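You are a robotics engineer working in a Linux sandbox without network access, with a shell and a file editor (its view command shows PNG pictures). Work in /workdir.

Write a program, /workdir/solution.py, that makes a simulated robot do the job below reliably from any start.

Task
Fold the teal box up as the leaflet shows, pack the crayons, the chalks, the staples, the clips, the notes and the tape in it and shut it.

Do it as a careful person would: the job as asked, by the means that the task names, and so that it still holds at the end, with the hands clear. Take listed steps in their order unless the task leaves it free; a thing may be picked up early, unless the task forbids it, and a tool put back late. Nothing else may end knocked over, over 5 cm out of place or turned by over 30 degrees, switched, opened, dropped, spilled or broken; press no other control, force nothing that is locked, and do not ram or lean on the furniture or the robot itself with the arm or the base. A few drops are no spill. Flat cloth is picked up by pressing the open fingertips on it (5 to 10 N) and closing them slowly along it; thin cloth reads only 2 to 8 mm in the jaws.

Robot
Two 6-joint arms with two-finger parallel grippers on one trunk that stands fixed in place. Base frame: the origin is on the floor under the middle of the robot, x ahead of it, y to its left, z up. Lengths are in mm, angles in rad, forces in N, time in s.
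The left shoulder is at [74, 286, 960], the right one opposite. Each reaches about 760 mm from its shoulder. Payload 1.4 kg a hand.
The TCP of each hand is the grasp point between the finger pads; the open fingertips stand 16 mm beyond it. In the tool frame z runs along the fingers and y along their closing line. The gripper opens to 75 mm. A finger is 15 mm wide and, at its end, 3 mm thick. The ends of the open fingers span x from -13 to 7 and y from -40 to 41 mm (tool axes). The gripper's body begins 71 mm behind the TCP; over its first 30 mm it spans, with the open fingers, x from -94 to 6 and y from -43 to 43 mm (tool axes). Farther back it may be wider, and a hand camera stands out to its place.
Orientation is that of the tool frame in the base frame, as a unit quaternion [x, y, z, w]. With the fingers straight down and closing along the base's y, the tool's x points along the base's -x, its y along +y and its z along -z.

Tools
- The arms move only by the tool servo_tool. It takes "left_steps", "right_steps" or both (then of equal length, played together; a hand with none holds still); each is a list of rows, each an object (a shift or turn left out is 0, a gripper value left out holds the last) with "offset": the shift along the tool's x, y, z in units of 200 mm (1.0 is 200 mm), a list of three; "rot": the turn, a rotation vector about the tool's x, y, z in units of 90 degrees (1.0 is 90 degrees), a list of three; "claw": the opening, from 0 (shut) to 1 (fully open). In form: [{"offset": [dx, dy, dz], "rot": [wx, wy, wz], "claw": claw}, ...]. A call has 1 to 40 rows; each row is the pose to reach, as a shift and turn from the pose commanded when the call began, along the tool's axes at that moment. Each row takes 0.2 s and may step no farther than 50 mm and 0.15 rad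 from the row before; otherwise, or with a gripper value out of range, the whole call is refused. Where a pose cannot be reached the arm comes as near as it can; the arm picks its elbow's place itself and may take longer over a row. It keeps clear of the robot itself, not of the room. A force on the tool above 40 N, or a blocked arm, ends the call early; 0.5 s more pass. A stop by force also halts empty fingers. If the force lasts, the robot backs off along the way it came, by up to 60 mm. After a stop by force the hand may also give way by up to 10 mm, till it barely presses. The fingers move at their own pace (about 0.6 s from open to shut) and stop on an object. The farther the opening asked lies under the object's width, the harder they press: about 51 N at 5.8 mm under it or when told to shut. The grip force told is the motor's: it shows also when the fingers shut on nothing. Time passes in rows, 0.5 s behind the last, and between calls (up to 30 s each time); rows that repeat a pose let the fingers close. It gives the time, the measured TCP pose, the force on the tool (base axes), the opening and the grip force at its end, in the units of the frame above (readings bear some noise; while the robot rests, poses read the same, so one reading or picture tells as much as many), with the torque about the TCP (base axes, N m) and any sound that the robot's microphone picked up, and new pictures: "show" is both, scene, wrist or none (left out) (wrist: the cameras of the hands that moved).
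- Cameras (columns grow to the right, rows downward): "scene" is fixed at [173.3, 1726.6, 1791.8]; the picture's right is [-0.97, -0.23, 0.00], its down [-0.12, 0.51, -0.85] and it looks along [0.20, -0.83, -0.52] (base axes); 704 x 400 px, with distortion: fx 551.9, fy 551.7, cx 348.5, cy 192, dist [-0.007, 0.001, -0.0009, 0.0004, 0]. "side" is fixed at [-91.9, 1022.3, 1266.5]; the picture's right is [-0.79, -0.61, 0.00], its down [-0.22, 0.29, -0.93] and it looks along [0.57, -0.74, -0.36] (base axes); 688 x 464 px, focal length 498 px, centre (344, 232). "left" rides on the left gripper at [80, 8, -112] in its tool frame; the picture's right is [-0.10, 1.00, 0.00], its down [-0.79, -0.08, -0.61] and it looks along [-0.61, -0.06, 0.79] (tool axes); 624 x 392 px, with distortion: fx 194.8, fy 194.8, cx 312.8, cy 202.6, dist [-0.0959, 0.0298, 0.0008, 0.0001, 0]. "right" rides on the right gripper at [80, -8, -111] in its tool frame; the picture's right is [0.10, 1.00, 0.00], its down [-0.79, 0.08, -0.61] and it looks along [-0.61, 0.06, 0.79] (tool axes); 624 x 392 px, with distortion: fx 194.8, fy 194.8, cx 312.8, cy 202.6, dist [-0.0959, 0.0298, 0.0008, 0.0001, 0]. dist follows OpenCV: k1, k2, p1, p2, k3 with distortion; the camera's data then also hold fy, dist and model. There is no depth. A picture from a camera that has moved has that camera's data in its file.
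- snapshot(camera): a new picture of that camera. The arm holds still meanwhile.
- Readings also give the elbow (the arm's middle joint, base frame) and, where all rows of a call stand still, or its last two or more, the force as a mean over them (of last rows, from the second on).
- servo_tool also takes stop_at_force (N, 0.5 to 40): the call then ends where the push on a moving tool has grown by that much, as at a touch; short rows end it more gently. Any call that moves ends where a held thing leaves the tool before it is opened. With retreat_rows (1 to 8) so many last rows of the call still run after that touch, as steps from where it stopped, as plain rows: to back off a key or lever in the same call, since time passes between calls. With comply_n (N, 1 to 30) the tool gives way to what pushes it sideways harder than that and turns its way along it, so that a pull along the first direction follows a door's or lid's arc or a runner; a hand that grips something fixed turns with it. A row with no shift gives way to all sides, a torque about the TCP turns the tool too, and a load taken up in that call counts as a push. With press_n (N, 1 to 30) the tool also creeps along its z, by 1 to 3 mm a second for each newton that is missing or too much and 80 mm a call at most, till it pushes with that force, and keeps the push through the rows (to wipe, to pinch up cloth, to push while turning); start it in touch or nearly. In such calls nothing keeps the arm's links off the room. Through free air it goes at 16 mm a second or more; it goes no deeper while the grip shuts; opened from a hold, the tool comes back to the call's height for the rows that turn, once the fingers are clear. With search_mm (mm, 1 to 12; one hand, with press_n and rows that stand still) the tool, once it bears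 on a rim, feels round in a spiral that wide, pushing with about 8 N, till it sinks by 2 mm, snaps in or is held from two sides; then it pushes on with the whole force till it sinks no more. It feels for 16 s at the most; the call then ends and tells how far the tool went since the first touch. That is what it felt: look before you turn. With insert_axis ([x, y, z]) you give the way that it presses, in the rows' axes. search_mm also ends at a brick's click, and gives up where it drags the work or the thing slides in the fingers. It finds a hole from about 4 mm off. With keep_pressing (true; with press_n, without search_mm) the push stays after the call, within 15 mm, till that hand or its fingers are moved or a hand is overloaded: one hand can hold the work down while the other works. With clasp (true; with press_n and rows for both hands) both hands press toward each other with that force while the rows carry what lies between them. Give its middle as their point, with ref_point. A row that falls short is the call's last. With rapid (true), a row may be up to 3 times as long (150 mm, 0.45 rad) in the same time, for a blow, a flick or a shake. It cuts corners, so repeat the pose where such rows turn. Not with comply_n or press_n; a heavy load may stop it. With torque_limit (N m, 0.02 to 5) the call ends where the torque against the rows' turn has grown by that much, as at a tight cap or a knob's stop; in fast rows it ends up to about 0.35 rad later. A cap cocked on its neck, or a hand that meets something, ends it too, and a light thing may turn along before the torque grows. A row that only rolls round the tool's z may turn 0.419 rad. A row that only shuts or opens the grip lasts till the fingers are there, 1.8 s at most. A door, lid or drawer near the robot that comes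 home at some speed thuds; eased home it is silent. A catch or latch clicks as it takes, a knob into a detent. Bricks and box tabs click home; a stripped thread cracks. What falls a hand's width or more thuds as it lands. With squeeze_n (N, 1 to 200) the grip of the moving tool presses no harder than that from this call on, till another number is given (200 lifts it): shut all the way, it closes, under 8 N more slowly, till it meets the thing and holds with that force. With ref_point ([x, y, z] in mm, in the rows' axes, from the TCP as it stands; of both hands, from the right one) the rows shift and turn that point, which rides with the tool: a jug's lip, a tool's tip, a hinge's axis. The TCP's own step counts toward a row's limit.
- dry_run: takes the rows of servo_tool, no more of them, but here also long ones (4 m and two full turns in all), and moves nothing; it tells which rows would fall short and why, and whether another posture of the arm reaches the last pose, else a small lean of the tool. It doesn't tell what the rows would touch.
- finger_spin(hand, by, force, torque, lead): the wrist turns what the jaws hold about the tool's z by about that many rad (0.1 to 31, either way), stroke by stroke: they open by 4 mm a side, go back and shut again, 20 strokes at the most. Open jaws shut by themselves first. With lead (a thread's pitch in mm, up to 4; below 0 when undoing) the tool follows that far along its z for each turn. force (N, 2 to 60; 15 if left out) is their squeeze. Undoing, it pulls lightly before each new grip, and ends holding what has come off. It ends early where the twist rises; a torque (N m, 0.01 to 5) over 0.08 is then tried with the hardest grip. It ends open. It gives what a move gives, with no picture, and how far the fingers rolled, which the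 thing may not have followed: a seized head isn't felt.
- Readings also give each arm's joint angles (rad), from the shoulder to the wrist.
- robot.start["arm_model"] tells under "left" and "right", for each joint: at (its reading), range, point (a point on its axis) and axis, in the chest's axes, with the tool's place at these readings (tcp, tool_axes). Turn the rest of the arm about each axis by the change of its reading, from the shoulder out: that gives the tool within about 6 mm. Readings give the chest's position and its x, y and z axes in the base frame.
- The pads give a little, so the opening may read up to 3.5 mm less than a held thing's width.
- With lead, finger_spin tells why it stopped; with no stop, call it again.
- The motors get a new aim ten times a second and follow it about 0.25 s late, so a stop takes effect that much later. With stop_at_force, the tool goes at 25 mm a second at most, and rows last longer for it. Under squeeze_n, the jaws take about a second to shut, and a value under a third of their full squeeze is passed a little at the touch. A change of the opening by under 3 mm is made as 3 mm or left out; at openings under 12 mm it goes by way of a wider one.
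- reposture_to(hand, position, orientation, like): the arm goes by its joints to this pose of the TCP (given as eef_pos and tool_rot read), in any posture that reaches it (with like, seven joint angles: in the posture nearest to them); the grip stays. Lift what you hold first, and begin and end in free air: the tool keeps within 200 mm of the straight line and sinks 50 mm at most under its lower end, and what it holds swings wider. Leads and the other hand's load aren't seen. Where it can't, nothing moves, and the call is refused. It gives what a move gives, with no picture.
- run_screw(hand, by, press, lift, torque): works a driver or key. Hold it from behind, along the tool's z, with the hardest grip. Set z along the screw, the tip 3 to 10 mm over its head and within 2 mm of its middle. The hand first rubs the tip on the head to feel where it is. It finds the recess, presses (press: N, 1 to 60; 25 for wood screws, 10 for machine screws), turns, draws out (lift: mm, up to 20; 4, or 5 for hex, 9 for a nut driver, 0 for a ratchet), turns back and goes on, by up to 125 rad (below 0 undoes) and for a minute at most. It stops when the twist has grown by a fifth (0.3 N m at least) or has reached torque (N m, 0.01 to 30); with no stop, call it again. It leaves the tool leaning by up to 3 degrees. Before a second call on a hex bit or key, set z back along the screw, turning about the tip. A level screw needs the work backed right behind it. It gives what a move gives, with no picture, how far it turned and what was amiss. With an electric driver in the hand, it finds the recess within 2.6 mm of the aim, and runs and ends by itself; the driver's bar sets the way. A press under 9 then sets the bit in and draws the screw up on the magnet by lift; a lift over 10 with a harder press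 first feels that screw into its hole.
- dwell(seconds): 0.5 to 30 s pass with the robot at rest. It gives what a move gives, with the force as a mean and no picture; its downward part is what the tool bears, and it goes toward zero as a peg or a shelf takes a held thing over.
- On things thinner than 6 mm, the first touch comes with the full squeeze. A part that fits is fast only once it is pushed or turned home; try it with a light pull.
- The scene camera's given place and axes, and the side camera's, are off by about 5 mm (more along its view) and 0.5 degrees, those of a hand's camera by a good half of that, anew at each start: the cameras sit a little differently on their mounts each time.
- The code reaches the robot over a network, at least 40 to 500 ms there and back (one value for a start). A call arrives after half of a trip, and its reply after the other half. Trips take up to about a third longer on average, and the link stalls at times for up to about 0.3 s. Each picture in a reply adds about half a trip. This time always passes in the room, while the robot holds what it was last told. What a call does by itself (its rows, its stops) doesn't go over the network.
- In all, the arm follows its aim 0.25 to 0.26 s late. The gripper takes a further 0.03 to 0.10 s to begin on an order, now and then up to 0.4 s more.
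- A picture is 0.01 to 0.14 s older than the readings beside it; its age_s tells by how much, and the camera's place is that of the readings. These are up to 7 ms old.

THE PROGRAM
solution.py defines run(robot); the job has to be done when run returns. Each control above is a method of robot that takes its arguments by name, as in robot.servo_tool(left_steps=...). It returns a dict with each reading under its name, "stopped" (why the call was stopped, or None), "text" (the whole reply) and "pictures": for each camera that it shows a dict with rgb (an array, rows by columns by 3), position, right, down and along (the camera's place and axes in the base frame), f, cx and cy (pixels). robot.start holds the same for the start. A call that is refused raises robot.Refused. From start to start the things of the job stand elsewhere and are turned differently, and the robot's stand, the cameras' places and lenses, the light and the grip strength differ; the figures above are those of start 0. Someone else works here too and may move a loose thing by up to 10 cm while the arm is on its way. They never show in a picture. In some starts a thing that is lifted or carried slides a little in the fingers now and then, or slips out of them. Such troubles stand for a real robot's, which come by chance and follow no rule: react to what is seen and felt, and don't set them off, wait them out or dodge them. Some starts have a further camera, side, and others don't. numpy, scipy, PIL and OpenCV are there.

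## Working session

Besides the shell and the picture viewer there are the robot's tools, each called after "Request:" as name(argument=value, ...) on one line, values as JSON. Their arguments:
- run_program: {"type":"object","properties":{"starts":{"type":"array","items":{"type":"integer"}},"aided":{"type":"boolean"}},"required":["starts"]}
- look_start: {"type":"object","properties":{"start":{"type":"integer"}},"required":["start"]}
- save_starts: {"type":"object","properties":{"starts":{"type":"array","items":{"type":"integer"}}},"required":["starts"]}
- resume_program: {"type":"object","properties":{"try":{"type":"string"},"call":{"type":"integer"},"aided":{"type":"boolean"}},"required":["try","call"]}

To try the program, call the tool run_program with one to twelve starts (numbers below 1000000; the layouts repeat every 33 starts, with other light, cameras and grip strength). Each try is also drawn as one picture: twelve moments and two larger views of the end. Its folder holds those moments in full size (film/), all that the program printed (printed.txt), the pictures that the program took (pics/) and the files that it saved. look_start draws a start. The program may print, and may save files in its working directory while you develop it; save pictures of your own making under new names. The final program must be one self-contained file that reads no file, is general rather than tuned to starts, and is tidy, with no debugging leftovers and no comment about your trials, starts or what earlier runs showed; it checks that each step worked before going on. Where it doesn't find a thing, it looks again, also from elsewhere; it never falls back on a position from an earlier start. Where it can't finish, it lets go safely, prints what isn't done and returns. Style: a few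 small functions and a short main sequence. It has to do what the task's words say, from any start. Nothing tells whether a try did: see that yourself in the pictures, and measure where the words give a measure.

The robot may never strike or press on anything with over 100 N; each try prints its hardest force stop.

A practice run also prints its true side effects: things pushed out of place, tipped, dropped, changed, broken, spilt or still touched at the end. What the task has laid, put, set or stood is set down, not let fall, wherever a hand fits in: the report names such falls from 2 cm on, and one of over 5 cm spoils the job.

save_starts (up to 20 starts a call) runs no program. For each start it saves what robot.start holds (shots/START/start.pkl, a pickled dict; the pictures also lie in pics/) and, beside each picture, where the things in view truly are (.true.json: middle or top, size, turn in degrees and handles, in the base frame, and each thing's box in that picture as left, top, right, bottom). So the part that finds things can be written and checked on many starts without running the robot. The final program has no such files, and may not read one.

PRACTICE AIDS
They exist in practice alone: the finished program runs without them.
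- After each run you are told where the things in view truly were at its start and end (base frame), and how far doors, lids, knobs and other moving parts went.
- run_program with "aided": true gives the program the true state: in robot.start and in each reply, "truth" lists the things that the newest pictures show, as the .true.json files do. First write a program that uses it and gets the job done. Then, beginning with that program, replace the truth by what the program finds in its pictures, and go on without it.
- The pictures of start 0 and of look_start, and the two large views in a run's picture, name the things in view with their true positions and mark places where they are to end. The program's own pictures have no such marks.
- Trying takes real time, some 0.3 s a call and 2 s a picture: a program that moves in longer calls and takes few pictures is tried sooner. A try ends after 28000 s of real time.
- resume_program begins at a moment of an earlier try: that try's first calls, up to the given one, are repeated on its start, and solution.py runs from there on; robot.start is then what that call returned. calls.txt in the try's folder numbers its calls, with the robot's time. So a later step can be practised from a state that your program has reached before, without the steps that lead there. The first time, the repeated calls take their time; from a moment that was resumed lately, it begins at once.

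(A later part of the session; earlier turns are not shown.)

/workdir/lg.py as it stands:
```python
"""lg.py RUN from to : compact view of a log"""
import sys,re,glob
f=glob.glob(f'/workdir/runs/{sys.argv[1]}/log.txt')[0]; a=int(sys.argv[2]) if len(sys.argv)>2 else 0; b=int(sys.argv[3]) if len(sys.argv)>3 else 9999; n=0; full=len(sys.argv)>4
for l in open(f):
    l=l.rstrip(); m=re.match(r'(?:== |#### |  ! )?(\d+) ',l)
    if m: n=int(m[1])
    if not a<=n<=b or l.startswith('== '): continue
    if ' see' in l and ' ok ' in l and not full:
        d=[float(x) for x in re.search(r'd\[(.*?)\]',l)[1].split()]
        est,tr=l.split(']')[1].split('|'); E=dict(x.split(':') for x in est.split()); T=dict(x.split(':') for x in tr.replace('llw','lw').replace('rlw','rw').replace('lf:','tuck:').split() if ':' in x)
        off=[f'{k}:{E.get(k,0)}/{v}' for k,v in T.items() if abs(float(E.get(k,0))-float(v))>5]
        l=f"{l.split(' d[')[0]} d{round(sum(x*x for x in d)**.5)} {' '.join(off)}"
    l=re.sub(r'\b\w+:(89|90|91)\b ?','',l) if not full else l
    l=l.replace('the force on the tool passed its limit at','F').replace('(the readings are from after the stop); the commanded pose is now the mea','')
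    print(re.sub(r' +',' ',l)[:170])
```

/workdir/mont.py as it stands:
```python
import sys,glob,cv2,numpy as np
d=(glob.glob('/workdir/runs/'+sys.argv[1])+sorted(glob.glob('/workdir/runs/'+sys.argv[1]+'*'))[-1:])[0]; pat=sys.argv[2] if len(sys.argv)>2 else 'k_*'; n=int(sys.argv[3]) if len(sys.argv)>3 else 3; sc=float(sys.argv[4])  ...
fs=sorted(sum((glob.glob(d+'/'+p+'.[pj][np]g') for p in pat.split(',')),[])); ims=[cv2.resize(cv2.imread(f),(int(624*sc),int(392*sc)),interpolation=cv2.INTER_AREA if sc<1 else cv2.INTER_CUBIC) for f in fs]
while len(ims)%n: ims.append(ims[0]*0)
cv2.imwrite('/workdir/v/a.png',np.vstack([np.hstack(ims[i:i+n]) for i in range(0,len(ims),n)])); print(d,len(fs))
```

```bash
cd /workdir; grep -h " tip " runs/093_start*/log.txt | sed 's/[lr][bf]e:[-0-9]* //g; s/[lr]s:[0-9]* //g; s/[lr]lw:[0-9]* //g' | cut -c1-150; n=$(grep -n "#### .* raise_wall back" runs/093_start63/log.txt | cut -d: -f1); a=$(sed -n ${n}p runs/093_start63/log.txt | cut -d' ' -f2); python3 lg.py 093_start63 $a $((a+80)); grep " tip " runs/093_start63/log.txt | cut -d' ' -f1
```

```text
278 tip l [-98.1 -82.2  35.8] F [0.2 0.2 7.8] o 2.0 fw:68 wt:1 bw:-1 box 419,297,813 24 t68
278 tip l [104.6 -70.9  55.5] F [1.1 2.9 7. ] o 2.1 fw:68 wt:1 bw:-2 box 462,234,811 136 t68
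703 tip l [102.6  74.4  59.5] F [ 0.  -1.2  7.1] o 2.1 bw:69 iw:96 fw:89 wt:83 box 452,152,812 173 t69
729 tip l [-105.3   73.9   55.1] F [ 1.2 -2.1 15.4] o 2.1 bw:70 iw:96 wt:83 fw:89 box 386,237,817 125 t72
745 tip l [-106.2   79.6   42.7] F [0.7 0.6 9.8] o 2.1 bw:74 iw:97 wt:82 fw:89 box 383,238,816 123 t74
771 tip l [-105.6   73.5   57.6] F [ 4.5 -1.5  7.1] o 2.1 bw:75 iw:97 fw:89 wt:82 box 384,275,814 -175 t75
278 tip l [-108.6  -70.9   33.3] F [-1.1  2.8  6.8] o 2.1 fw:71 wt:2 bw:-1 box 440,257,812 12 t71
618 tip l [-104.   71.   54.] F [-0.6 -4.6  5.5] o 2.1 bw:39 iw:94 wt:86 fw:89 box 404,390,789 -5 t39
634 tip l [-102.7   73.9   62.2] F [ 0.  -1.9  9.3] o 2.1 bw:57 iw:96 fw:89 wt:83 box 408,404,805 -5 t57
650 tip l [-100.4   77.6   65.2] F [-1.  -1.1  9.7] o 2.1 bw:73 iw:97 fw:89 wt:82 box 410,417,816 -4 t73
382 tip l [102.2 -78.2  32.7] F [-0.5  1.9  6.6] o 2.0 fw:69 wt:1 bw:-1 box 428,284,811 154 t69
779 tip l [-103.7   75.9   55.3] F [ 0.3 -3.   5.9] o 2.0 bw:74 iw:94 fw:89 wt:86 box 456,277,814 -17 t74
296 tip l [104.  -82.4  27.7] F [1.1 2.4 6.2] o 2.1 fw:53 wt:2 iw:1 bw:-17 box 408,128,800 139 t53
385 tip l [103.  -71.5  56.6] F [0.9 2.2 6.7] o 2.1 fw:68 wt:1 iw:1 bw:-1 box 451,316,812 154 t68
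980 tip l [-104.1   72.4   54.9] F [-0.4 -3.9  5.6] o 2.1 iw:92 bw:28 wt:87 fw:89 box 390,317,795 -14 t38
996 tip l [-104.3   75.    51. ] F [-0.8 -3.3  3.8] o 2.1 bw:47 iw:94 fw:89 wt:85 box 392,323,797 -15 t47
1012 tip l [-104.4   75.6   55. ] F [-0.2 -2.7  5.2] o 2.1 bw:63 iw:97 fw:89 wt:82 box 393,329,809 -15 t63
1028 tip l [-105.9   71.2   56.5] F [-0.1 -2.1  5.8] o 2.1 bw:76 iw:97 fw:89 wt:82 box 391,329,815 -15 t76
278 tip l [-106.8  -76.4   32.4] F [-0.9  2.1  6.7] o 2.1 fw:70 bw:-1 box 400,258,811 15 t70
826 tip l [-104.5   78.4   58.3] F [-1.5 -1.7  8.8] o 2.1 bw:74 iw:94 fw:89 wt:84 box 436,377,815 -4 t74
383 tip l [105.2 -71.5  35.2] F [-0.1  4.6  6.9] o 2.0 fw:70 bw:-1 box 399,370,811 162 t70
729 tip l [-102.3   75.1   57.3] F [-0.7 -2.5  7.8] o 2.0 bw:75 iw:92 fw:89 wt:87 box 430,191,816 -34 t75
322 tip l [108.2 -66.2  56.5] F [0.6 3.9 5.8] o 2.1 fw:70 wt:2 bw:-1 box 477,300,811 148 t70
719 tip l [-110.6   76.2   38.9] F [-1.7 -1.4  0.7] o 2.1 bw:24 iw:92 wt:87 fw:89 box 469,341,771 -8 t24
745 tip l [-100.3   73.    56.7] F [ 0.8 -0.2  9.8] o 2.1 bw:76 iw:92 wt:87 fw:89 box 510,343,816 42 t76
411 tip l [106.8 -78.9  36.2] F [ 2.5 -0.8  9.4] o 2.1 fw:70 wt:2 bw:-1 box 373,337,811 176 t70
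798 tip l [104.   74.8  57.9] F [ 1.6 -0.7  8.3] o 2.1 bw:65 iw:94 fw:89 wt:85 box 386,236,811 -171 t65
824 tip l [-107.6   70.3   59.5] F [ 2.3 -3.  13.5] o 2.1 bw:66 iw:94 fw:89 wt:85 box 365,260,819 137 t74
850 tip l [103.7  75.   57.3] F [ 0.1 -0.9  8.2] o 2.1 bw:76 iw:94 fw:89 wt:85 box 383,215,817 -177 t76
242 tip l [106.4 -61.7  53.7] F [1.9 4.7 3.8] o 2.1 fw:70 wt:1 bw:-1 box 456,291,811 137 t70
705 tip l [-103.4   71.    54.3] F [-0.  -3.1  5.1] o 2.1 bw:61 iw:98 fw:89 wt:82 box 421,284,806 -22 t61
731 tip l [105.5  73.4  41. ] F [-2.1 -1.8  5.3] o 2.1 bw:76 iw:98 wt:82 fw:89 box 357,283,815 37 t76
747 tip l [100.5  78.5  41. ] F [-2.9  1.4  8. ] o 2.1 bw:73 iw:99 wt:80 fw:90 box 352,284,816 39 t73
773 tip l [104.6  74.8  53.1] F [-3.2 -1.6  4.3] o 2.1 bw:74 iw:100 fw:90 wt:79 box 348,329,814 -6 t74
317 tip l [102.3 -72.8  41.3] F [ 0.5  1.4 10.3] o 2.2 fw:72 bw:-1 box 396,320,812 162 t72
754 tip l [-104.7   71.4   55.8] F [-0.7 -4.3  6. ] o 2.2 iw:92 bw:22 wt:87 fw:89 box 425,321,788 -20 t31
770 tip l [-104.3   70.2   56.8] F [-0.2 -3.9  6. ] o 2.2 iw:93 bw:25 wt:86 fw:89 box 431,329,788 -20 t33
786 tip l [-103.6   70.7   56.3] F [-1.1 -3.8  6.8] o 2.2 iw:93 bw:25 wt:86 fw:89 box 437,340,787 -19 t32
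802 tip l [-103.7   69.8   57.3] F [-1.6 -5.   6.9] o 2.2 iw:94 bw:25 wt:85 fw:89 box 442,348,789 -19 t33
736 seel ok 0.87/0.02 d5 
 evidence 66 by 95
#### 736 crease tuck
#### 736 raise_wall back wall
 left arrange 35 -> [401. 270. -17.] [5.] hops [(np.int32(0), 6)]
739 seel ok 0.82/0.02 d4 
746 seel ok 0.78/0.02 d5 
 left choose 5
749 seel ok 0.92/0.03 d6 
754 tip l [-104.7 71.4 55.8] F [-0.7 -4.3 6. ] o 2.2 lbe:79 iw:92 bw:22 wt:87 llw:103 box 425,321,788 -20 t31
759 seel ok 0.88/0.03 d12 
 evidence 4 by 199
762 seel ok 0.81/0.03 d5 
 evidence 4 by 284
 left choose 5
765 seel ok 0.89/0.03 d7 
770 tip l [-104.3 70.2 56.8] F [-0.2 -3.9 6. ] o 2.2 lbe:80 iw:93 bw:25 wt:86 llw:103 box 431,329,788 -20 t33
775 seel ok 0.83/0.03 d12 
 evidence 4 by 189
778 seel ok 0.83/0.02 d5 
 evidence 4 by 240
 left choose 9
781 seel ok 0.89/0.03 d6 
786 tip l [-103.6 70.7 56.3] F [-1.1 -3.8 6.8] o 2.2 lbe:80 iw:93 bw:25 wt:86 llw:103 box 437,340,787 -19 t32
791 seel ok 0.86/0.03 d10 
 evidence 4 by 188
794 seel ok 0.81/0.03 d5 
 evidence 4 by 250
 left choose 5
797 seel ok 0.90/0.02 d6 
802 tip l [-103.7 69.8 57.3] F [-1.6 -5. 6.9] o 2.2 ls:88 lbe:80 iw:94 bw:25 wt:85 llw:103 box 442,348,789 -19 t33
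807 seel ok 0.83/0.03 d10 
 evidence 4 by 174
810 seel ok 0.79/0.03 d5 
 evidence 4 by 241
Given up, as the back wall would not rise. Not done: folding the back and the flaps of the lid; packing; shutting the lid.
#### 810 recover
317
754
770
786
802
```

```bash
cd /workdir; python3 mont.py 093_start63 'k_749*,k_754*,k_786*' 3 0.8; cp v/a.png v/b.png;  python3 mont.py 093_start33 'k_980*,k_996*,k_1028*' 3 0.8; cp v/a.png v/c.png; python3 mont.py 093_start20 'k_703*,k_729*,k_745*' 3 0.8; python3 - <<'E'
import cv2,numpy as np
cv2.imwrite('/workdir/v/a.png',np.vstack([cv2.imread(f'/workdir/v/{k}.png') for k in 'bca']))
E
ls runs/093_start63/film; python3 lg.py 093_start20 690 780
```

```text
/workdir/runs/093_start63 3
/workdir/runs/093_start33 3
/workdir/runs/093_start20 3
00_0s.png
01_57s.png
02_96s.png
03_162s.png
04_274s.png
05_432s.png
06_597s.png
07_833s.png
08_1026s.png
09_1266s.png
10_1480s.png
11_1737s.png
695 seel ok 0.88/0.02 d5 
 left choose 5
698 seel ok 0.82/0.01 d3 
703 tip l [102.6 74.4 59.5] F [ 0. -1.2 7.1] o 2.1 rbe:88 bw:69 rlw:103 iw:96 wt:83 box 452,152,812 173 t69
708 seel ok 0.93/0.02 d7 /83 /96
 evidence 20 by 187
711 seel ok 0.90/0.02 d5 
 evidence 20 by 305
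 left arrange 58 -> [422. 278. 128.] [39.] hops [(np.int32(0), 4)]
714 seel ok 0.89/0.02 d2 /83 /96
721 seel ok 0.90/0.02 d5 /83 /96
 left choose 32
724 seel ok 0.86/0.01 d5 /83 /96
729 tip l [-105.3 73.9 55.1] F [ 1.2 -2.1 15.4] o 2.1 lbe:88 llw:108 bw:70 iw:96 wt:83 box 386,237,817 125 t72
734 seel ok 0.95/0.03 d9 /83
 evidence 17 by 102
737 seel ok 0.92/0.02 d7 
 evidence 17 by 214
 left arrange 43 -> [415. 278. 127.] [43.] hops []
 left choose 43
740 seel ok 0.85/0.01 d4 /83 /96
745 tip l [-106.2 79.6 42.7] F [0.7 0.6 9.8] o 2.1 lbe:88 llw:131 bw:74 iw:97 wt:82 box 383,238,816 123 t74
750 seel ok 0.85/0.03 d9 bw:7/14
 evidence 8 by 110
753 seel ok 0.90/0.02 d5 /82 /97 bw:5/14
 evidence 4 by 202
 left arrange 47 -> [ 366. 341. -173.] [5.] hops [(np.int32(0), 5)]
756 seel ok 0.81/0.02 d11 /82 /97 bw:7/14
763 seel ok 0.82/0.01 d2 /82 /97 bw:9/15
 left choose 21
766 seel ok 0.89/0.02 d4 /82 /97
771 tip l [-105.6 73.5 57.6] F [ 4.5 -1.5 7.1] o 2.1 lbe:88 llw:103 bw:75 iw:97 wt:82 box 384,275,814 -175 t75
776 seel ok 0.83/0.01 d7 /82 /97
 evidence 29 by 160
779 seel ok 0.90/0.02 d7 
 evidence 29 by 288
#### 779 pack_all
 left arrange 1000 -> [340. -19. 7.] [16. 0. 0. 0. 0. 0. 1.] hops [(np.int32(0), 15)]
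```

View /workdir/v/a.png

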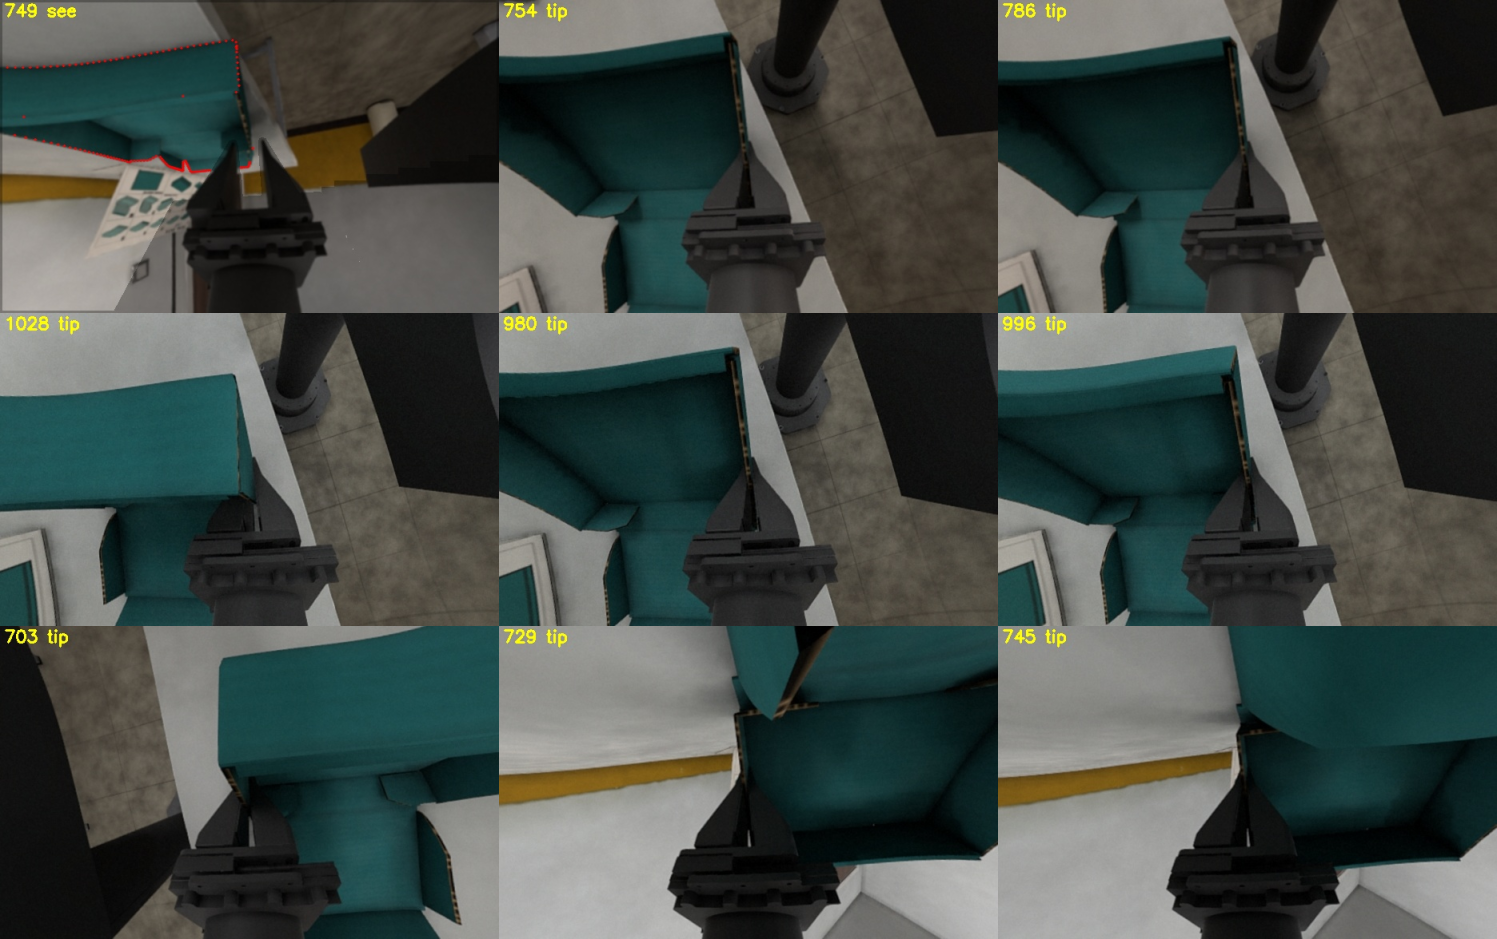

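```bash
cd /workdir; python3 lg.py 093_start31 270 305; sed -n 288,298p runs/093_start31/calls.txt; ls runs/093_start31/film; grep -c . runs/093_start31/printed.txt; cat runs/093_start31/printed.txt | tail -5 | cut -c1-300
```

```text
271 seer ok 0.89/0.02 d3 
 evidence 88 by 7
274 seer ok 0.89/0.01 d3 
 evidence 88 by 8
277 seer ok 0.91/0.01 d4 
 evidence 88 by 5
#### 277 raise_wall front wall
 left arrange 30 -> [368. 94. 144.] [ 0. 16.] hops [(np.int32(0), 2)]
281 seel ok 0.92/0.01 d5 
288 seel ok 0.93/0.02 d3 
 left choose 0
291 seel ok 0.88/0.01 d8 
296 tip l [104. -82.4 27.7] F [1.1 2.4 6.2] o 2.1 rfe:85 rs:87 fw:53 wt:2 rbe:-45 iw:1 bw:-17 lfe:83 box 408,128,800 139 t53
301 seel ok 0.82/0.01 d27 fw:25/19
 evidence 24 by 55
304 seel ok 0.77/0.02 d6 
 evidence 24 by 169
#### 304 lock_wall
#### 304 roll_flap
 left choose hold [-45. 55. 3.] cost 7 7
288 648.9 s snapshot
289 656.1 s servo_tool
290 657.2 s dwell
291 657.2 s snapshot
292 658.8 s servo_tool
293 660.8 s servo_tool
294 662.3 s servo_tool
295 666.4 s servo_tool
296 666.4 s snapshot
297 669.9 s servo_tool
298 672.5 s servo_tool
00_0s.png
01_46s.png
02_79s.png
03_132s.png
04_193s.png
05_282s.png
06_438s.png
07_608s.png
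08_795s.png
09_929s.png
10_1087s.png
11_1229s.png
2
get_beari:46 fold_side:208 fold_fron:304 1538s stops 1 BAD 0
#### 561 recover
```

View /workdir/runs/093_start31/film.png

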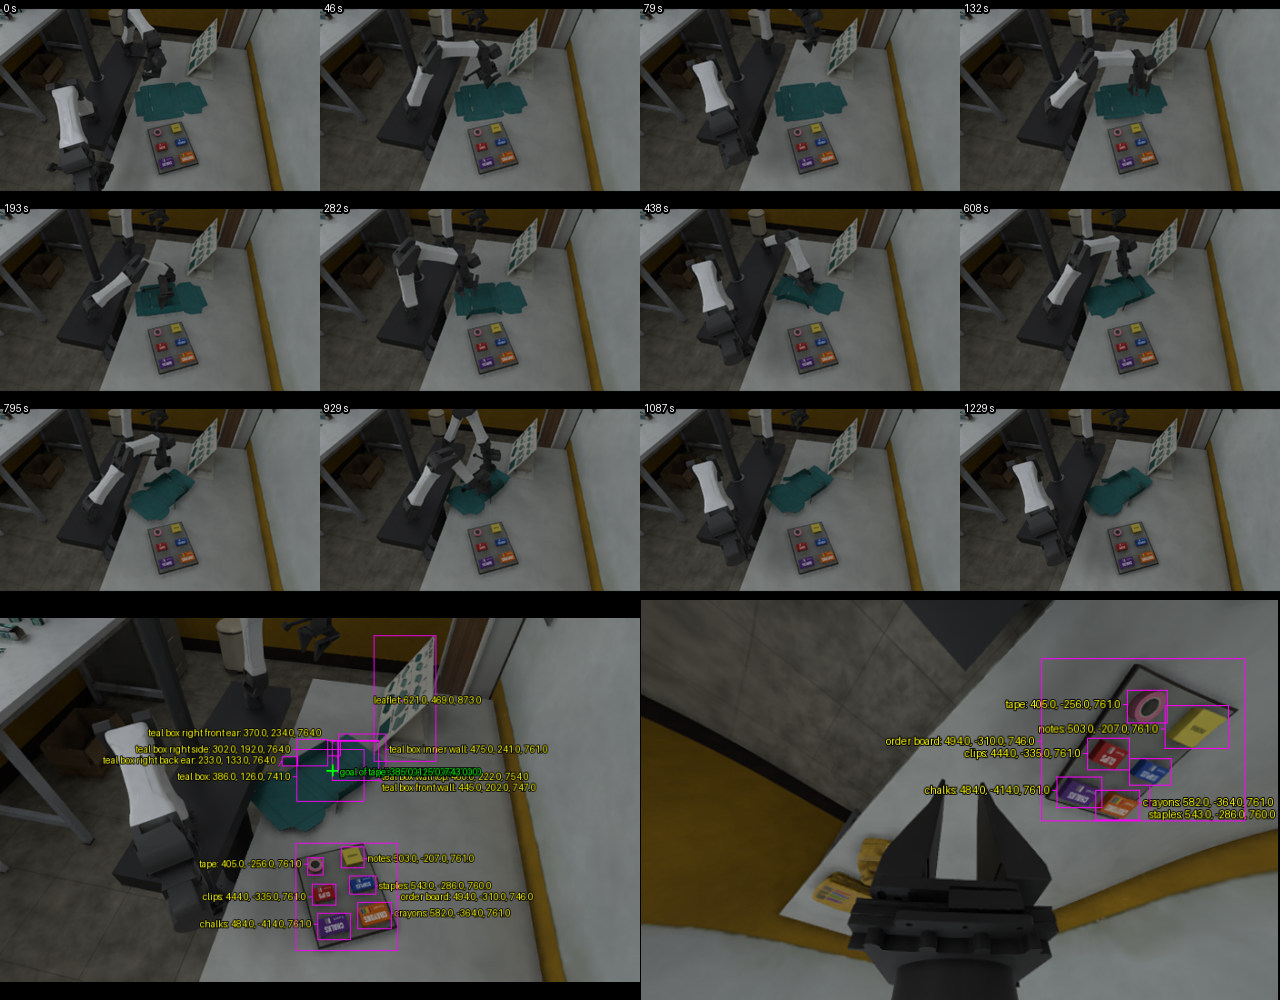

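```bash
cd /workdir; for s in 33 34 37 20 28 42; do echo "=== $s"; n=$(grep -n "#### .* shut_lid" runs/093_start$s/log.txt | cut -d: -f1); tail -n +$n runs/093_start$s/log.txt | sed 's/fw:90 wt:90.*|/|/; s/[lr][bf]e:[-0-9]* //g; s/[lr]s:[0-9]* //g; s/[lr]lw:[0-9]* //g; s/\(fw\|iw\|wt\):[0-9]* //g; s/  */ /g; s/,74[0-9]//; s/ t0//' | cut -c1-140 | head -$([ $s = 42 ] && echo 50 || echo 21); done
```

```text
=== 33
#### 1168 shut_lid
 left choose hold [ 0. -75. 42.] cost 16 16
#### 1168 lower_lid
1171 seer ok 0.91/0.03 d[ 2.4 0.9 -4. ] | box 326,65 1
1178 seel ok 0.74/0.05 d[-1.4 -3.3 6. ] | lf:68 box 326,65 1
1180 hook [20. 52.] l [-1.9 82.6 77.7] F [0.2 3.5 2.9] o 61.8 lid:21 bw:91 box 326,65 1
1181 hook [20. 52.] l [-1.9 82.6 77.7] F [0.2 3.5 2.9] o 61.8 lid:21 bw:91 box 326,65 1
1182 hook [20. 52.] l [-1.9 82.6 77.7] F [0.2 3.5 2.9] o 61.8 lid:21 bw:91 box 326,65 1
1184 hook [66. 52.] [ 0.3 -2.5 -3.9] l [ 0.3 53.1 51.8] F [-0.4 1.2 3.4] o 61.8 bw:91 lid:63 lf:69 box 326,65 1
1189 edge 67 0.74 [ 7. -4.1 -1.9] r [ -0.8 -114.5 72.3] F [ 1.5 1.1 -1.1] o 44.4 bw:90 lid:64 lf:69 box 326,65 1
1191 tuck [-0.6 2. -0.8] [66. 52.] r [ 11.2 -83.1 60.4] F [-0.9 0. 1. ] o 44.4 lf:69 bw:90 lid:64 box 326,65 1
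1193 tuck [1. 3. 0.7] [69. 57.] r [ 11.7 -67. 51.4] F [-1. -8.8 1.3] o 44.7 lf:107 bw:90 lid:66 box 325,60 1
1195 tuck [ -0.3 3.9 -10.4] [77. 58.] r [ 10.6 -66.4 27.2] F [ 0.5 -6.5 -0.4] o 44.4 lf:116 bw:90 lid:74 box 325,60 1
1197 tuck [ 0.8 3.5 -9.4] [82. 58.] r [ 11.8 -68.7 24.2] F [-0.3 -3.3 -0.4] o 44.1 lf:120 bw:91 lid:78 box 325,60 1
1199 tuck [-1.2 -0.7 -1.6] [91. 55.] r [ 11.5 -94.9 38.3] F [ 0.8 1.4 -1.5] o 44.4 bw:87 lf:88 lid:92 box 325,60 1
1203 home l [ 1.1 43.4 35.8] F [-1.6 4.7 19.2] o 57.6 bw:90 lid:92 box 326,58 1
1209 seer BAD 0.95/0.02 d[0. 0. 0.] | lid:94 bw:87 box 326,58 1
1212 seer BAD 0.00/0.51 d[0. 0. 0.] | lid:94 bw:87 box 326,58 1
1215 seer BAD 0.93/0.03 d[0. 0. 0.] | lid:94 bw:87 box 326,58 1
1218 seer BAD 0.00/0.34 d[0. 0. 0.] | lid:94 bw:87 box 326,58 1
1221 seer BAD 0.15/0.58 d[0. 0. 0.] | lid:94 bw:87 lf:85 box 326,58 1
=== 34
#### 966 shut_lid
 left choose hold [ 0. -75. 42.] cost 16 16
#### 966 lower_lid
969 seer ok 0.88/0.03 d[-4. -2.1 -2.4] | box 307,163 -3
976 seel ok 0.74/0.04 d[ 2.5 -0.9 4.1] | lf:67 box 308,164 -2
978 hook [20. 53.] l [-1.3 82.5 79. ] F [1.3 3.9 0.7] o 61.8 lid:21 bw:91 box 308,164 -2
979 hook [20. 53.] l [-1.3 82.5 79. ] F [1.3 3.9 0.7] o 61.8 lid:21 bw:91 box 308,164 -2
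980 hook [20. 53.] l [-1.3 82.5 79. ] F [1.3 3.9 0.7] o 61.8 lid:21 bw:91 box 308,164 -2
982 hook [66. 53.] [-0.2 -2. -4.6] l [-0.2 53.1 51.3] F [0.6 3.4 3.2] o 64.8 bw:91 lid:62 lf:67 box 308,164 -2
987 edge 65 0.82 [ 1.3 -2.2 -2.9] r [ -0.5 -114.5 73.5] F [ 0.6 0.5 -1.6] o 44.7 bw:90 lid:63 lf:67 box 308,164 -2
989 tuck [1.6 2. 0.3] [66. 54.] r [ 7.2 -79.8 65.9] F [-1.4 -2.2 1.8] o 44.7 lf:68 bw:90 lid:63 box 308,164 -2
991 tuck [ 3.1 1.2 -0.9] [71. 58.] r [ 8. -66.9 48.9] F [ -2.3 -11.8 1.9] o 44.7 lf:111 bw:90 lid:66 box 307,161 -2
993 tuck [ 3.4 3.1 -9.7] [80. 55.] r [ 8.2 -65.1 27. ] F [-2.2 -9.2 2. ] o 44.7 lf:118 bw:90 lid:75 box 307,163 -2
995 tuck [ 3.3 4. -7.4] [83. 56.] r [ 8.1 -66.2 25.3] F [-0.6 -4.1 0.1] o 44.1 lf:121 bw:91 lid:78 box 307,162 -2
997 tuck [-1.7 -0.7 -1.7] [88. 55.] r [ 4.5 -93.1 37.3] F [-0.2 1.4 -1.6] o 44.7 bw:90 lf:95 lid:83 box 307,162 -2
1001 home l [ 0.7 46.7 33.3] F [-1.7 2.5 15.2] o 59.4 bw:90 lid:92 lf:88 box 307,160 -2
1007 seer BAD 0.47/0.37 d[-0. 0. -0.] | lid:93 lf:86 bw:87 box 307,160 -2
1010 seer BAD 0.48/0.37 d[-0. 0. -0.] | lid:93 lf:86 bw:87 box 307,160 -2
1013 seer BAD 0.48/0.36 d[-0. 0. -0.] | lid:93 lf:86 bw:87 box 307,160 -2
1016 seer BAD 0.63/0.13 d[-0. 0. -0.] | lid:93 lf:86 box 307,160 -2
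1019 seer BAD 0.63/0.13 d[-0. 0. -0.] | lid:93 lf:86 box 307,160 -2
=== 37
#### 869 shut_lid
 left choose hold [ -0. -75. 42.] cost 15 15
#### 870 lower_lid
873 seer ok 0.94/0.02 d[-3.1 0.4 -7.1] | box 365,82 12
880 seel ok 0.94/0.02 d[-0.9 -6.4 8.9] | lf:66 box 365,82 12
882 hook [19. 50.] l [-1.2 84.7 77.1] F [-0.2 4.4 1.4] o 61.6 lid:25 bw:91 box 365,82 12
883 hook [19. 50.] l [-1.2 84.7 77.1] F [-0.2 4.4 1.4] o 61.6 lid:25 bw:91 box 365,82 12
884 hook [19. 50.] l [-1.2 84.7 77.1] F [-0.2 4.4 1.4] o 61.6 lid:25 bw:91 box 365,82 12
886 hook [65. 47.] [-0.2 2. -4.7] l [-0.2 58.2 50.7] F [-0.2 2.5 3.1] o 61.6 lf:66 bw:91 lid:71 box 365,82 12
891 edge 73 0.81 [ 1.1 -2.5 -0.2] r [ -0.8 -114.2 70.9] F [-0.2 0.1 -0.8] o 44.8 bw:91 lid:71 lf:65 box 365,81 12
896 edge 67 0.78 [-0.1 -2.7 0. ] r [ -1.5 -114.2 70.8] F [ 0.8 1.1 -1.1] o 44.8 bw:90 lid:65 lf:65 box 365,81 12
898 tuck [-2.8 3.6 -1.6] [59. 48.] r [ -0.3 -81.1 62.4] F [ 2.5 -0.8 0.2] o 44.8 lf:65 bw:90 lid:65 box 365,81 12
900 tuck [-4.5 6.4 0.4] [62. 59.] r [ -2.6 -62.6 52.9] F [ 0.3 -7.3 1.9] o 44.8 lf:104 bw:90 lid:64 box 366,77 12
902 tuck [ -7. 6.9 -10.7] [67. 56.] r [ -5.3 -62.2 28.8] F [-3.8 -5.7 1.7] o 44.8 bw:90 lf:112 lid:70 box 366,77 12
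904 tuck [-5. 6.9 -6.7] [74. 53.] r [ -3.2 -64.2 28.8] F [-3.3 -3.4 1.4] o 44.4 lf:117 bw:90 lid:77 box 366,77 12
906 tuck [-1.4 0.3 -1.5] [86. 49.] r [ 1.3 -92.6 40.1] F [-1.4 1.1 -1. ] o 44.8 bw:88 lf:87 lid:93 box 366,77 12
910 home l [ 0.9 49.3 41.5] F [-0.4 6.8 22.6] o 56.0 bw:91 lid:92 box 366,75 12
916 seer ok 0.97/0.03 d[ 5.3 -0.6 0.2] | lid:94 bw:87 lf:85 box 366,75 12
 evidence 86 by 46
919 seer ok 0.93/0.03 d[-0.5 -2. -2. ] | lid:94 lf:85 box 366,75 12
 evidence 86 by 105
=== 20
#### 911 shut_lid
 left choose hold [ -0. -75. 42.] cost 16 16
#### 911 lower_lid
914 seer ok 0.91/0.02 d[-1.3 -0.9 -1.3] | box 346,-18 5
921 seel ok 0.86/0.04 d[ 1. -3. 3.6] | lf:64 box 346,-18 5
923 hook [18. 52.] l [ 1.3 85.1 79.5] F [-2.5 4.2 1. ] o 61.5 lid:21 bw:91 box 346,-18 5
924 hook [18. 52.] l [ 1.3 85.1 79.5] F [-2.5 4.2 1. ] o 61.5 lid:21 bw:91 box 346,-18 5
925 hook [18. 52.] l [ 1.3 85.1 79.5] F [-2.5 4.2 1. ] o 61.5 lid:21 bw:91 box 346,-18 5
927 hook [65. 51.] [ 2.6 -0. -4.4] l [ 2.6 55.3 51.4] F [-1.8 3.8 3.5] o 64.7 bw:91 lf:66 lid:67 box 346,-18 5
932 edge 69 0.83 [ 5.3 -0.7 1.1] r [ -1.7 -115.1 72.3] F [-0.6 1.4 0.3] o 44.5 bw:91 lid:68 lf:66 box 346,-18 5
934 tuck [-2.6 2.8 -1.5] [66. 51.] r [ 5. -81.3 58.5] F [ 2.2 -1.6 -0.9] o 44.5 lf:66 bw:91 lid:68 box 346,-18 5
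936 tuck [-2.7 1.9 6.7] [70. 58.] r [ 4.4 -65. 60.2] F [ 0.7 -9.4 0.7] o 44.5 lf:90 bw:87 lid:74 box 346,-21 5
938 tuck [-3.5 3.5 14.8] [73. 53.] r [ 3.7 -63.5 55.3] F [-3.7 -9. 5.8] o 44.9 lf:78 bw:87 lid:78 box 345,-18 5
940 tuck [-0.3 0.7 2.5] [71. 50.] r [ 7.6 -90.2 45.1] F [-1.3 0.6 1.3] o 44.5 bw:87 lf:66 lid:78 box 345,-17 5
945 edge 71 0.72 [3.5 0.2 1.6] r [ -1.8 -113.3 75.2] F [ 1.3 -0.9 -1. ] o 44.5 bw:87 lid:73 lf:66 box 345,-17 5
947 tuck [-3.5 3.4 0.9] [65. 50.] r [ 2.6 -81.1 56.1] F [ 2. -1.1 -2. ] o 44.5 lf:66 bw:87 lid:73 box 345,-17 5
949 tuck [-5.5 4.7 6.8] [69. 53.] r [ 0. -61.5 56. ] F [-0.3 -8.4 1.1] o 44.5 lf:88 bw:86 lid:77 box 345,-17 5
951 tuck [-5.1 4.1 9.1] [71. 52.] r [ 0.5 -62.1 50. ] F [ -0.7 -10.9 5.7] o 44.5 lf:84 bw:86 lid:79 box 345,-16 5
953 tuck [-0.3 0.6 1.8] [66. 48.] r [ 6.1 -89.4 44.8] F [-2.3 2.6 2.4] o 44.5 bw:86 lf:66 lid:76 box 345,-15 5
958 edge 71 0.76 [3.7 1. 2. ] r [ -2.6 -114. 75.1] F [ 0.9 -0.7 -2.6] o 44.5 bw:86 lid:74 lf:66 box 345,-15 5
960 tuck [-2.8 2.6 0.3] [64. 47.] r [ 3.9 -81.1 55.9] F [ 1.4 -1.5 -0.8] o 44.5 lf:66 bw:86 lid:74 box 345,-15 5
=== 28
#### 936 shut_lid
 left choose hold [ 0. -75. 42.] cost 16 16
#### 936 lower_lid
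939 seer ok 0.88/0.02 d[-1.8 1.4 0.5] | box 354,-12 -1
946 seel BAD 0.73/0.05 d[-0. 0. 0.] | lf:71 box 354,-12 -1
948 hook [19. 53.] l [-0.1 83.4 80. ] F [-1.6 4.5 1.7] o 61.6 lid:20 bw:91 box 354,-12 -1
949 hook [19. 53.] l [-0.1 83.4 80. ] F [-1.6 4.5 1.7] o 61.6 lid:20 bw:91 box 354,-12 -1
950 hook [19. 53.] l [-0.1 83.4 80. ] F [-1.6 4.5 1.7] o 61.6 lid:20 bw:91 box 354,-12 -1
952 hook [65. 52.] [ 0.7 -0.4 -3.5] l [ 0.7 54.5 52.6] F [-1.2 3.6 3. ] o 64.7 lf:71 bw:91 lid:69 box 354,-12 -1
957 edge 71 0.72 [-1.1 -2.7 3.7] r [ 0.8 -113.4 73.4] F [-1.2 0.4 1.3] o 45.4 bw:91 lid:69 lf:71 box 354,-12 -1
959 tuck [-3.7 1.7 -1. ] [65. 53.] r [ -4.1 -84.3 54.7] F [-0.5 -0.8 0.5] o 45.4 lf:71 bw:91 lid:69 box 354,-12 -1
961 tuck [-3.3 1.5 -1.2] [67. 63.] r [ -3.9 -67.5 48.5] F [-0.1 -8.6 0.8] o 45.4 lf:112 bw:90 lid:69 box 354,-14 -1
963 tuck [-5.4 2.3 -6.7] [69. 62.] r [ -6. -66.8 36.2] F [-1. -7.1 1.9] o 45.4 lf:115 bw:90 lid:71 box 354,-14 -1
965 tuck [-2.9 3.7 -6.3] [75. 61.] r [ -3.5 -67.3 32.6] F [-1.4 -3.2 -0.4] o 45.1 lf:120 bw:90 lid:77 box 354,-14 -1
967 tuck [1.1 0.2 0.9] [86. 56.] r [ 0.8 -92.8 45.9] F [-2. 1.3 -0.3] o 45.4 bw:88 lf:86 lid:93 box 354,-13 -1
971 home l [-0.3 42.9 41.3] F [ 0.9 4.5 20.4] o 59.1 bw:91 lid:92 box 354,-15 -1
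977 seer ok 0.98/0.01 d[-0.4 -8.7 3.5] | lid:95 bw:88 box 354,-15 -1
 evidence 86 by 29
980 seer ok 0.95/0.05 d[ 1.4 5.1 -11.9] | lid:95 lf:85 box 354,-15 -1
 evidence 86 by 90
== 980 
=== 42
#### 996 shut_lid
 left arrange 2632 -> [422. 232. 14.] [16.] hops [(np.int32(0), 6)]
1000 seel ok 0.89/0.01 d[-0.2 -1.5 0.9] | bw:27 box 430,222 -62
1007 seel ok 0.89/0.02 d[-2.8 -3.1 0.8] | bw:27 box 428,221 11
 left choose hold [ 0. -75. 42.] cost 16 16
#### 1008 lower_lid
1011 seer ok 0.86/0.03 d[ 0.5 3.6 -1.6] | box 428,221 11
1018 seel ok 0.84/0.05 d[-1.1 -4.8 7.2] | lf:72 box 428,222 11
1020 hook [22. 53.] l [-1.7 81.1 78. ] F [2.4 4.3 0.3] o 61.6 lid:21 bw:91 box 428,222 11
1021 hook [22. 53.] l [-1.7 81.1 78. ] F [2.4 4.3 0.3] o 61.6 lid:22 bw:91 box 428,222 11
1022 hook [22. 53.] l [-1.7 81.1 78. ] F [2.4 4.3 0.3] o 61.6 lid:22 bw:91 box 428,222 11
1024 hook [66. 52.] [-0.3 -1.7 -4.8] l [-0.3 53.5 51. ] F [0.4 3.5 3.3] o 64.5 bw:91 lf:73 lid:64 box 428,222 11
1029 edge 67 0.73 [ 5.3 -3.5 0.8] r [ 0.5 -113.3 72.4] F [ 3.8 1.4 -0.9] o 44.7 bw:91 lid:64 lf:73 box 428,222 11
1031 tuck [-1.9 6.5 2.1] [67. 53.] r [ 8.3 -76.7 64.3] F [-7. -2.1 1.1] o 44.7 lf:73 bw:91 lid:65 box 428,222 11
1033 tuck [-3.8 11.9 15.8] [72. 57.] r [ 5.2 -57.8 69. ] F [ 1.6 -6.3 1.7] o 44.7 lf:73 bw:90 lid:66 box 427,212 11
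1035 tuck [-22.8 38.2 21. ] [77. 67.] r [-15.5 -32.9 61.1] F [-0.9 -2.7 5. ] o 44.2 lf:73 bw:91 lid:69 box 428,207 11
1037 tuck [-4. 8.6 19.6] [73. 53.] r [ 6.7 -85.1 62. ] F [3.4 2.9 1.4] o 44.5 lf:73 bw:90 lid:68 box 442,174 13
1042 edge 52 0.51 [ 0. -0. 0.] r [ -1. -112.9 73.6] F [ 4.2 0.1 -1.3] o 44.7 lf:73 lid:64 bw:90 box 445,150 9
1047 edge 52 0.51 [ 0. -0. 0.] r [ -0.6 -112.8 74.2] F [ 3.6 0.8 -0.8] o 44.7 lf:73 bw:90 lid:64 box 445,150 9
1052 edge 52 0.71 [ 0. -0. 0.] r [ -1.1 -112.9 73.7] F [ 3.1 1.8 -1.4] o 44.7 lf:73 bw:90 lid:64 box 445,150 9
1057 edge 51 0.72 [ 0. -0. 0.] r [ -1.1 -112.9 74.4] F [ 2.5 1.2 -1.5] o 44.7 lf:73 bw:90 lid:64 box 445,150 9
1062 edge 51 0.71 [ 0. -0. 0.] r [ -0.4 -113.8 74.4] F [ 2.1 -0.1 -1.3] o 44.7 lf:73 bw:90 lid:64 box 445,150 9
1070 seer BAD 0.45/0.80 d[-0. -0. 0.] | lf:73 lid:38 bw:50 box 446,149 9
1073 seer ok 0.91/0.02 d[ 28.8 -73. -5.7] | lf:73 lid:38 box 446,149 9
 evidence 48 by 5
1076 seer ok 0.88/0.03 d[-0.2 1.5 -0.2] | lf:73 lid:38 box 446,149 9
 evidence 48 by 7
1079 seer ok 0.87/0.03 d[-3.4 2. -1.5] | lf:73 lid:38 box 446,149 9
 evidence 36 by 42
== 1079 
 left choose hold [ -0. -75. 42.] cost 16 16
#### 1079 lower_lid
1082 seer ok 0.86/0.00 d[-2.3 1.8 -1.6] | lf:73 box 446,149 9
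1089 seel ok 0.96/0.01 d[-0.4 -6.8 4.3] | lid:38 lf:73 box 446,149 9
1091 hook [47. 57.] l [-1.8 59. 69.1] F [0.3 1.2 2.6] o 62.0 lid:60 bw:84 lf:73 box 445,149 9
1092 hook [47. 57.] l [-1.8 59. 69.1] F [0.3 1.2 2.6] o 62.0 lid:60 bw:84 lf:73 box 445,149 9
1093 hook [47. 57.] l [-1.8 59. 69.1] F [0.3 1.2 2.6] o 62.0 lid:60 bw:84 lf:73 box 445,149 9
1095 hook [63. 60.] [-2.5 -3.7 -0.9] l [-2.5 49.7 55.8] F [0.9 1.2 3.1] o 69.2 lf:73 lid:68 bw:89 box 445,149 9
1100 edge 68 0.62 [-1. 1.5 1.8] r [ -1.2 -113.9 71.6] F [ 2. 0.7 -1. ] o 44.7 bw:89 lid:68 lf:73 box 445,149 9
1102 tuck [-1.3 5.2 1.4] [63. 60.] r [ -1.2 -74.1 62.4] F [-1.4 -1.4 0.7] o 44.7 lf:73 bw:89 lid:68 box 445,149 9
1104 tuck [-3.4 6.8 4.6] [65. 62.] r [ -3.5 -57.9 58.8] F [-4.4 -9.7 3.2] o 44.7 lf:106 bw:90 lid:67 box 445,150 9
1106 tuck [ -7. 7.4 -11.5] [71. 62.] r [ -7.2 -57.5 29.7] F [ -4.4 -10. 4.1] o 44.5 lf:113 bw:90 lid:73 box 445,150 9
1108 tuck [-4.5 7.8 -6.8] [78. 59.] r [ -4.6 -59. 30.4] F [-1.6 -5. -1.3] o 44.4 lf:120 bw:90 lid:79 box 445,150 9
1110 tuck [-4.1 -1.5 -5.5] [89. 57.] r [ -3.9 -90.3 37.8] F [ 2.2 1.3 -2.8] o 44.7 bw:90 lid:92 lf:88 box 445,150 9
1114 home l [-3.6 46.4 37.4] F [-0.7 6.4 21.6] o 63.3 bw:91 lid:92 lf:88 box 446,147 9
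1120 seer ok 0.96/0.01 d[ 2.3 5.2 -0.4] | lid:92 lf:87 box 446,147 9
 evidence 86 by 55
1123 seer ok 0.94/0.02 d[ 2.5 -4.1 -2.5] | lid:92 lf:87 box 446,147 9
 evidence 86 by 113
== 1123 
```

```bash
cd /workdir; for s in 20 47; do echo "=== $s"; n=$(grep -n "#### .* shut_lid" runs/093_start$s/log.txt | cut -d: -f1); tail -n +$n runs/093_start$s/log.txt | sed 's/fw:90 wt:90.*|/|/; s/[lr][bf]e:[-0-9]* //g; s/[lr]s:[0-9]* //g; s/[lr]lw:[0-9]* //g; s/\(fw\|iw\|wt\):[0-9]* //g; s/  */ /g; s/,74[0-9]//; s/ t0//' | cut -c1-140 | sed -n "$([ $s = 20 ] && echo 21,60 || echo 1,32)p"; done; python3 mont.py 093_start20 'k_932*,k_934*,k_936*' 3 0.8; cp v/a.png v/b.png;  python3 mont.py 093_start33 'k_1189*,k_1191*,k_1193*' 3 0.8; cp v/a.png v/c.png; python3 mont.py 093_start42 'k_1029*,k_1031*,k_1033*' 3 0.8; python3 - <<'E'
import cv2,numpy as np
cv2.imwrite('/workdir/v/a.png',np.vstack([cv2.imread(f'/workdir/v/{k}.png') for k in 'cba']))
E
```

```text
=== 20
960 tuck [-2.8 2.6 0.3] [64. 47.] r [ 3.9 -81.1 55.9] F [ 1.4 -1.5 -0.8] o 44.5 lf:66 bw:86 lid:74 box 345,-15 5
962 tuck [-4.4 2.6 5. ] [67. 55.] r [ 1.6 -62.8 54.6] F [ -0.4 -10. 1. ] o 44.5 lf:105 bw:90 lid:69 box 346,-18 5
964 tuck [-8.2 3.1 -7.2] [70. 55.] r [ -2.2 -62.5 34.2] F [-1.2 -6.1 -0.5] o 44.5 lf:112 bw:90 lid:72 box 346,-18 5
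966 tuck [-6.5 3.7 -6.7] [79. 52.] r [ -0.5 -63.8 30.7] F [-1.3 -3.3 -0.4] o 44.1 lf:115 bw:88 lid:83 box 346,-18 5
968 tuck [-0.5 0.1 -1.6] [90. 49.] r [ 6.4 -89.2 41.8] F [ 0.6 -1. -1.5] o 44.5 bw:87 lid:94 lf:86 box 346,-16 5
972 home l [-4.9 51.5 38.4] F [-0.5 5.1 20.7] o 58.8 bw:91 lid:92 box 346,-16 5
978 seer ok 0.92/0.03 d[ 4.2 7.9 -4.5] | lid:94 lf:86 bw:87 box 346,-16 5
 evidence 86 by 30
981 seer ok 0.94/0.03 d[-0.6 -5.1 -1.1] | lid:94 lf:86 box 346,-16 5
 evidence 86 by 89
== 981 
== 981 shut_lid
The box is folded, packed and shut.
=== 47
#### 996 shut_lid
 left choose hold [ 0. -75. 42.] cost 15 15
#### 997 lower_lid
1000 seer ok 0.82/0.02 d[ -9. 3.5 -10.3] | box 321,34 2
1003 seer ok 0.83/0.03 d[-1.6 1.4 -1. ] | box 321,34 2
1010 seel ok 0.91/0.02 d[ 1.7 -7. 7. ] | lf:63 lid:6 box 321,35 2
1012 hook [20. 50.] l [ 0.2 83.9 76.8] F [-0. 3.3 1.9] o 61.5 lid:24 bw:91 box 321,35 2
1013 hook [20. 50.] l [ 0.2 83.9 76.8] F [-0. 3.3 1.9] o 61.5 lid:24 bw:91 box 321,35 2
1014 hook [20. 50.] l [ 0.2 83.9 76.8] F [-0. 3.3 1.9] o 61.5 lid:24 bw:91 box 321,35 2
1016 hook [63. 46.] [ 0.6 3. -3.4] l [ 0.6 59.3 52. ] F [-0.1 4.5 5.8] o 61.8 lf:69 bw:91 lid:70 box 321,35 2
1021 edge 54 0.66 [ 2.4 -0.8 -1.4] r [ 0. -113.7 74.5] F [ 0.7 0.1 -0.2] o 44.7 bw:91 lf:63 lid:74 box 321,32 2
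1026 edge 55 0.49 [ 2.3 -5.2 -0.4] r [ 0.3 -113.9 74.5] F [ 0.8 -0.1 -0.9] o 44.7 bw:91 lid:81 lf:60 box 321,29 2
1031 edge 55 0.59 [ 3.9 -16.2 2.6] r [ -0.5 -114. 74.3] F [ 1.1 0.3 -1.9] o 44.7 bw:91 lf:51 lid:83 box 321,22 1
1036 edge 54 0.47 [ 5.3 -9.9 0.2] r [ -0.2 -114. 74.3] F [ 1. -1.2 -0.4] o 44.7 bw:91 lf:40 lid:85 box 322,20 1
1041 edge 55 0.59 [ 5.5 20.2 -0.7] r [ 0.1 -114. 74.9] F [ 1.1 0.1 -0.4] o 44.7 bw:91 lf:33 lid:86 box 322,19 1
1046 edge 54 0.69 [ 5.2 24.8 -1.9] r [ 0.1 -114. 74.9] F [ 0.3 0.2 -0.5] o 44.7 lf:26 bw:91 lid:86 box 322,19 1
1054 seer BAD 0.72/0.05 d[0. 0. 0.] | lf:40 lid:53 box 321,20 1
1057 seer ok 0.70/0.02 d[ 12.8 -15. -1.7] | lf:40 lid:53 box 321,20 1
 evidence 42 by 28
1060 seer BAD 0.58/0.03 d[0. 0. 0.] | lf:40 lid:53 box 321,20 1
1063 seer BAD 0.64/0.03 d[ 0. -0. 0.] | lf:40 lid:53 bw:52 box 321,20 1
1066 seer BAD 0.64/0.03 d[ 0. -0. 0.] | lf:40 lid:53 bw:52 box 321,20 1
1069 seer BAD 0.67/0.03 d[ 0. -0. 0.] | lf:40 lid:53 bw:52 box 321,20 1
== 1069 
 left choose hold [ 0. -75. 42.] cost 15 15
#### 1069 lower_lid
1072 seer ok 0.76/0.01 d[-7.1 7.1 0.1] | lf:40 box 321,20 1
1079 seel ok 0.95/0.01 d[3.1 1.4 8.7] | lid:53 lf:40 box 321,20 1
1081 hook [49. 65.] l [ 0.3 51.1 72.1] F [-0.4 1. 2.6] o 62.1 lid:61 bw:80 lf:41 box 321,20 1
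1083 hook [50. 63.] l [ 1.4 52.3 69.5] F [-0.5 0.4 4.2] o 62.1 lid:62 bw:80 lf:41 box 321,20 1
1085 hook [52. 58.] l [ 2.1 54.8 65.6] F [0.7 0.9 4.7] o 62.1 lid:63 bw:81 lf:41 box 321,20 1
1087 hook [63. 60.] [ 2.3 -2.6 -1.5] l [ 2.3 50.4 55.3] F [0.8 0.5 2. ] o 70.2 bw:84 lid:70 lf:41 box 321,20 1
/workdir/runs/093_start20 3
/workdir/runs/093_start33 3
/workdir/runs/093_start42 3
```

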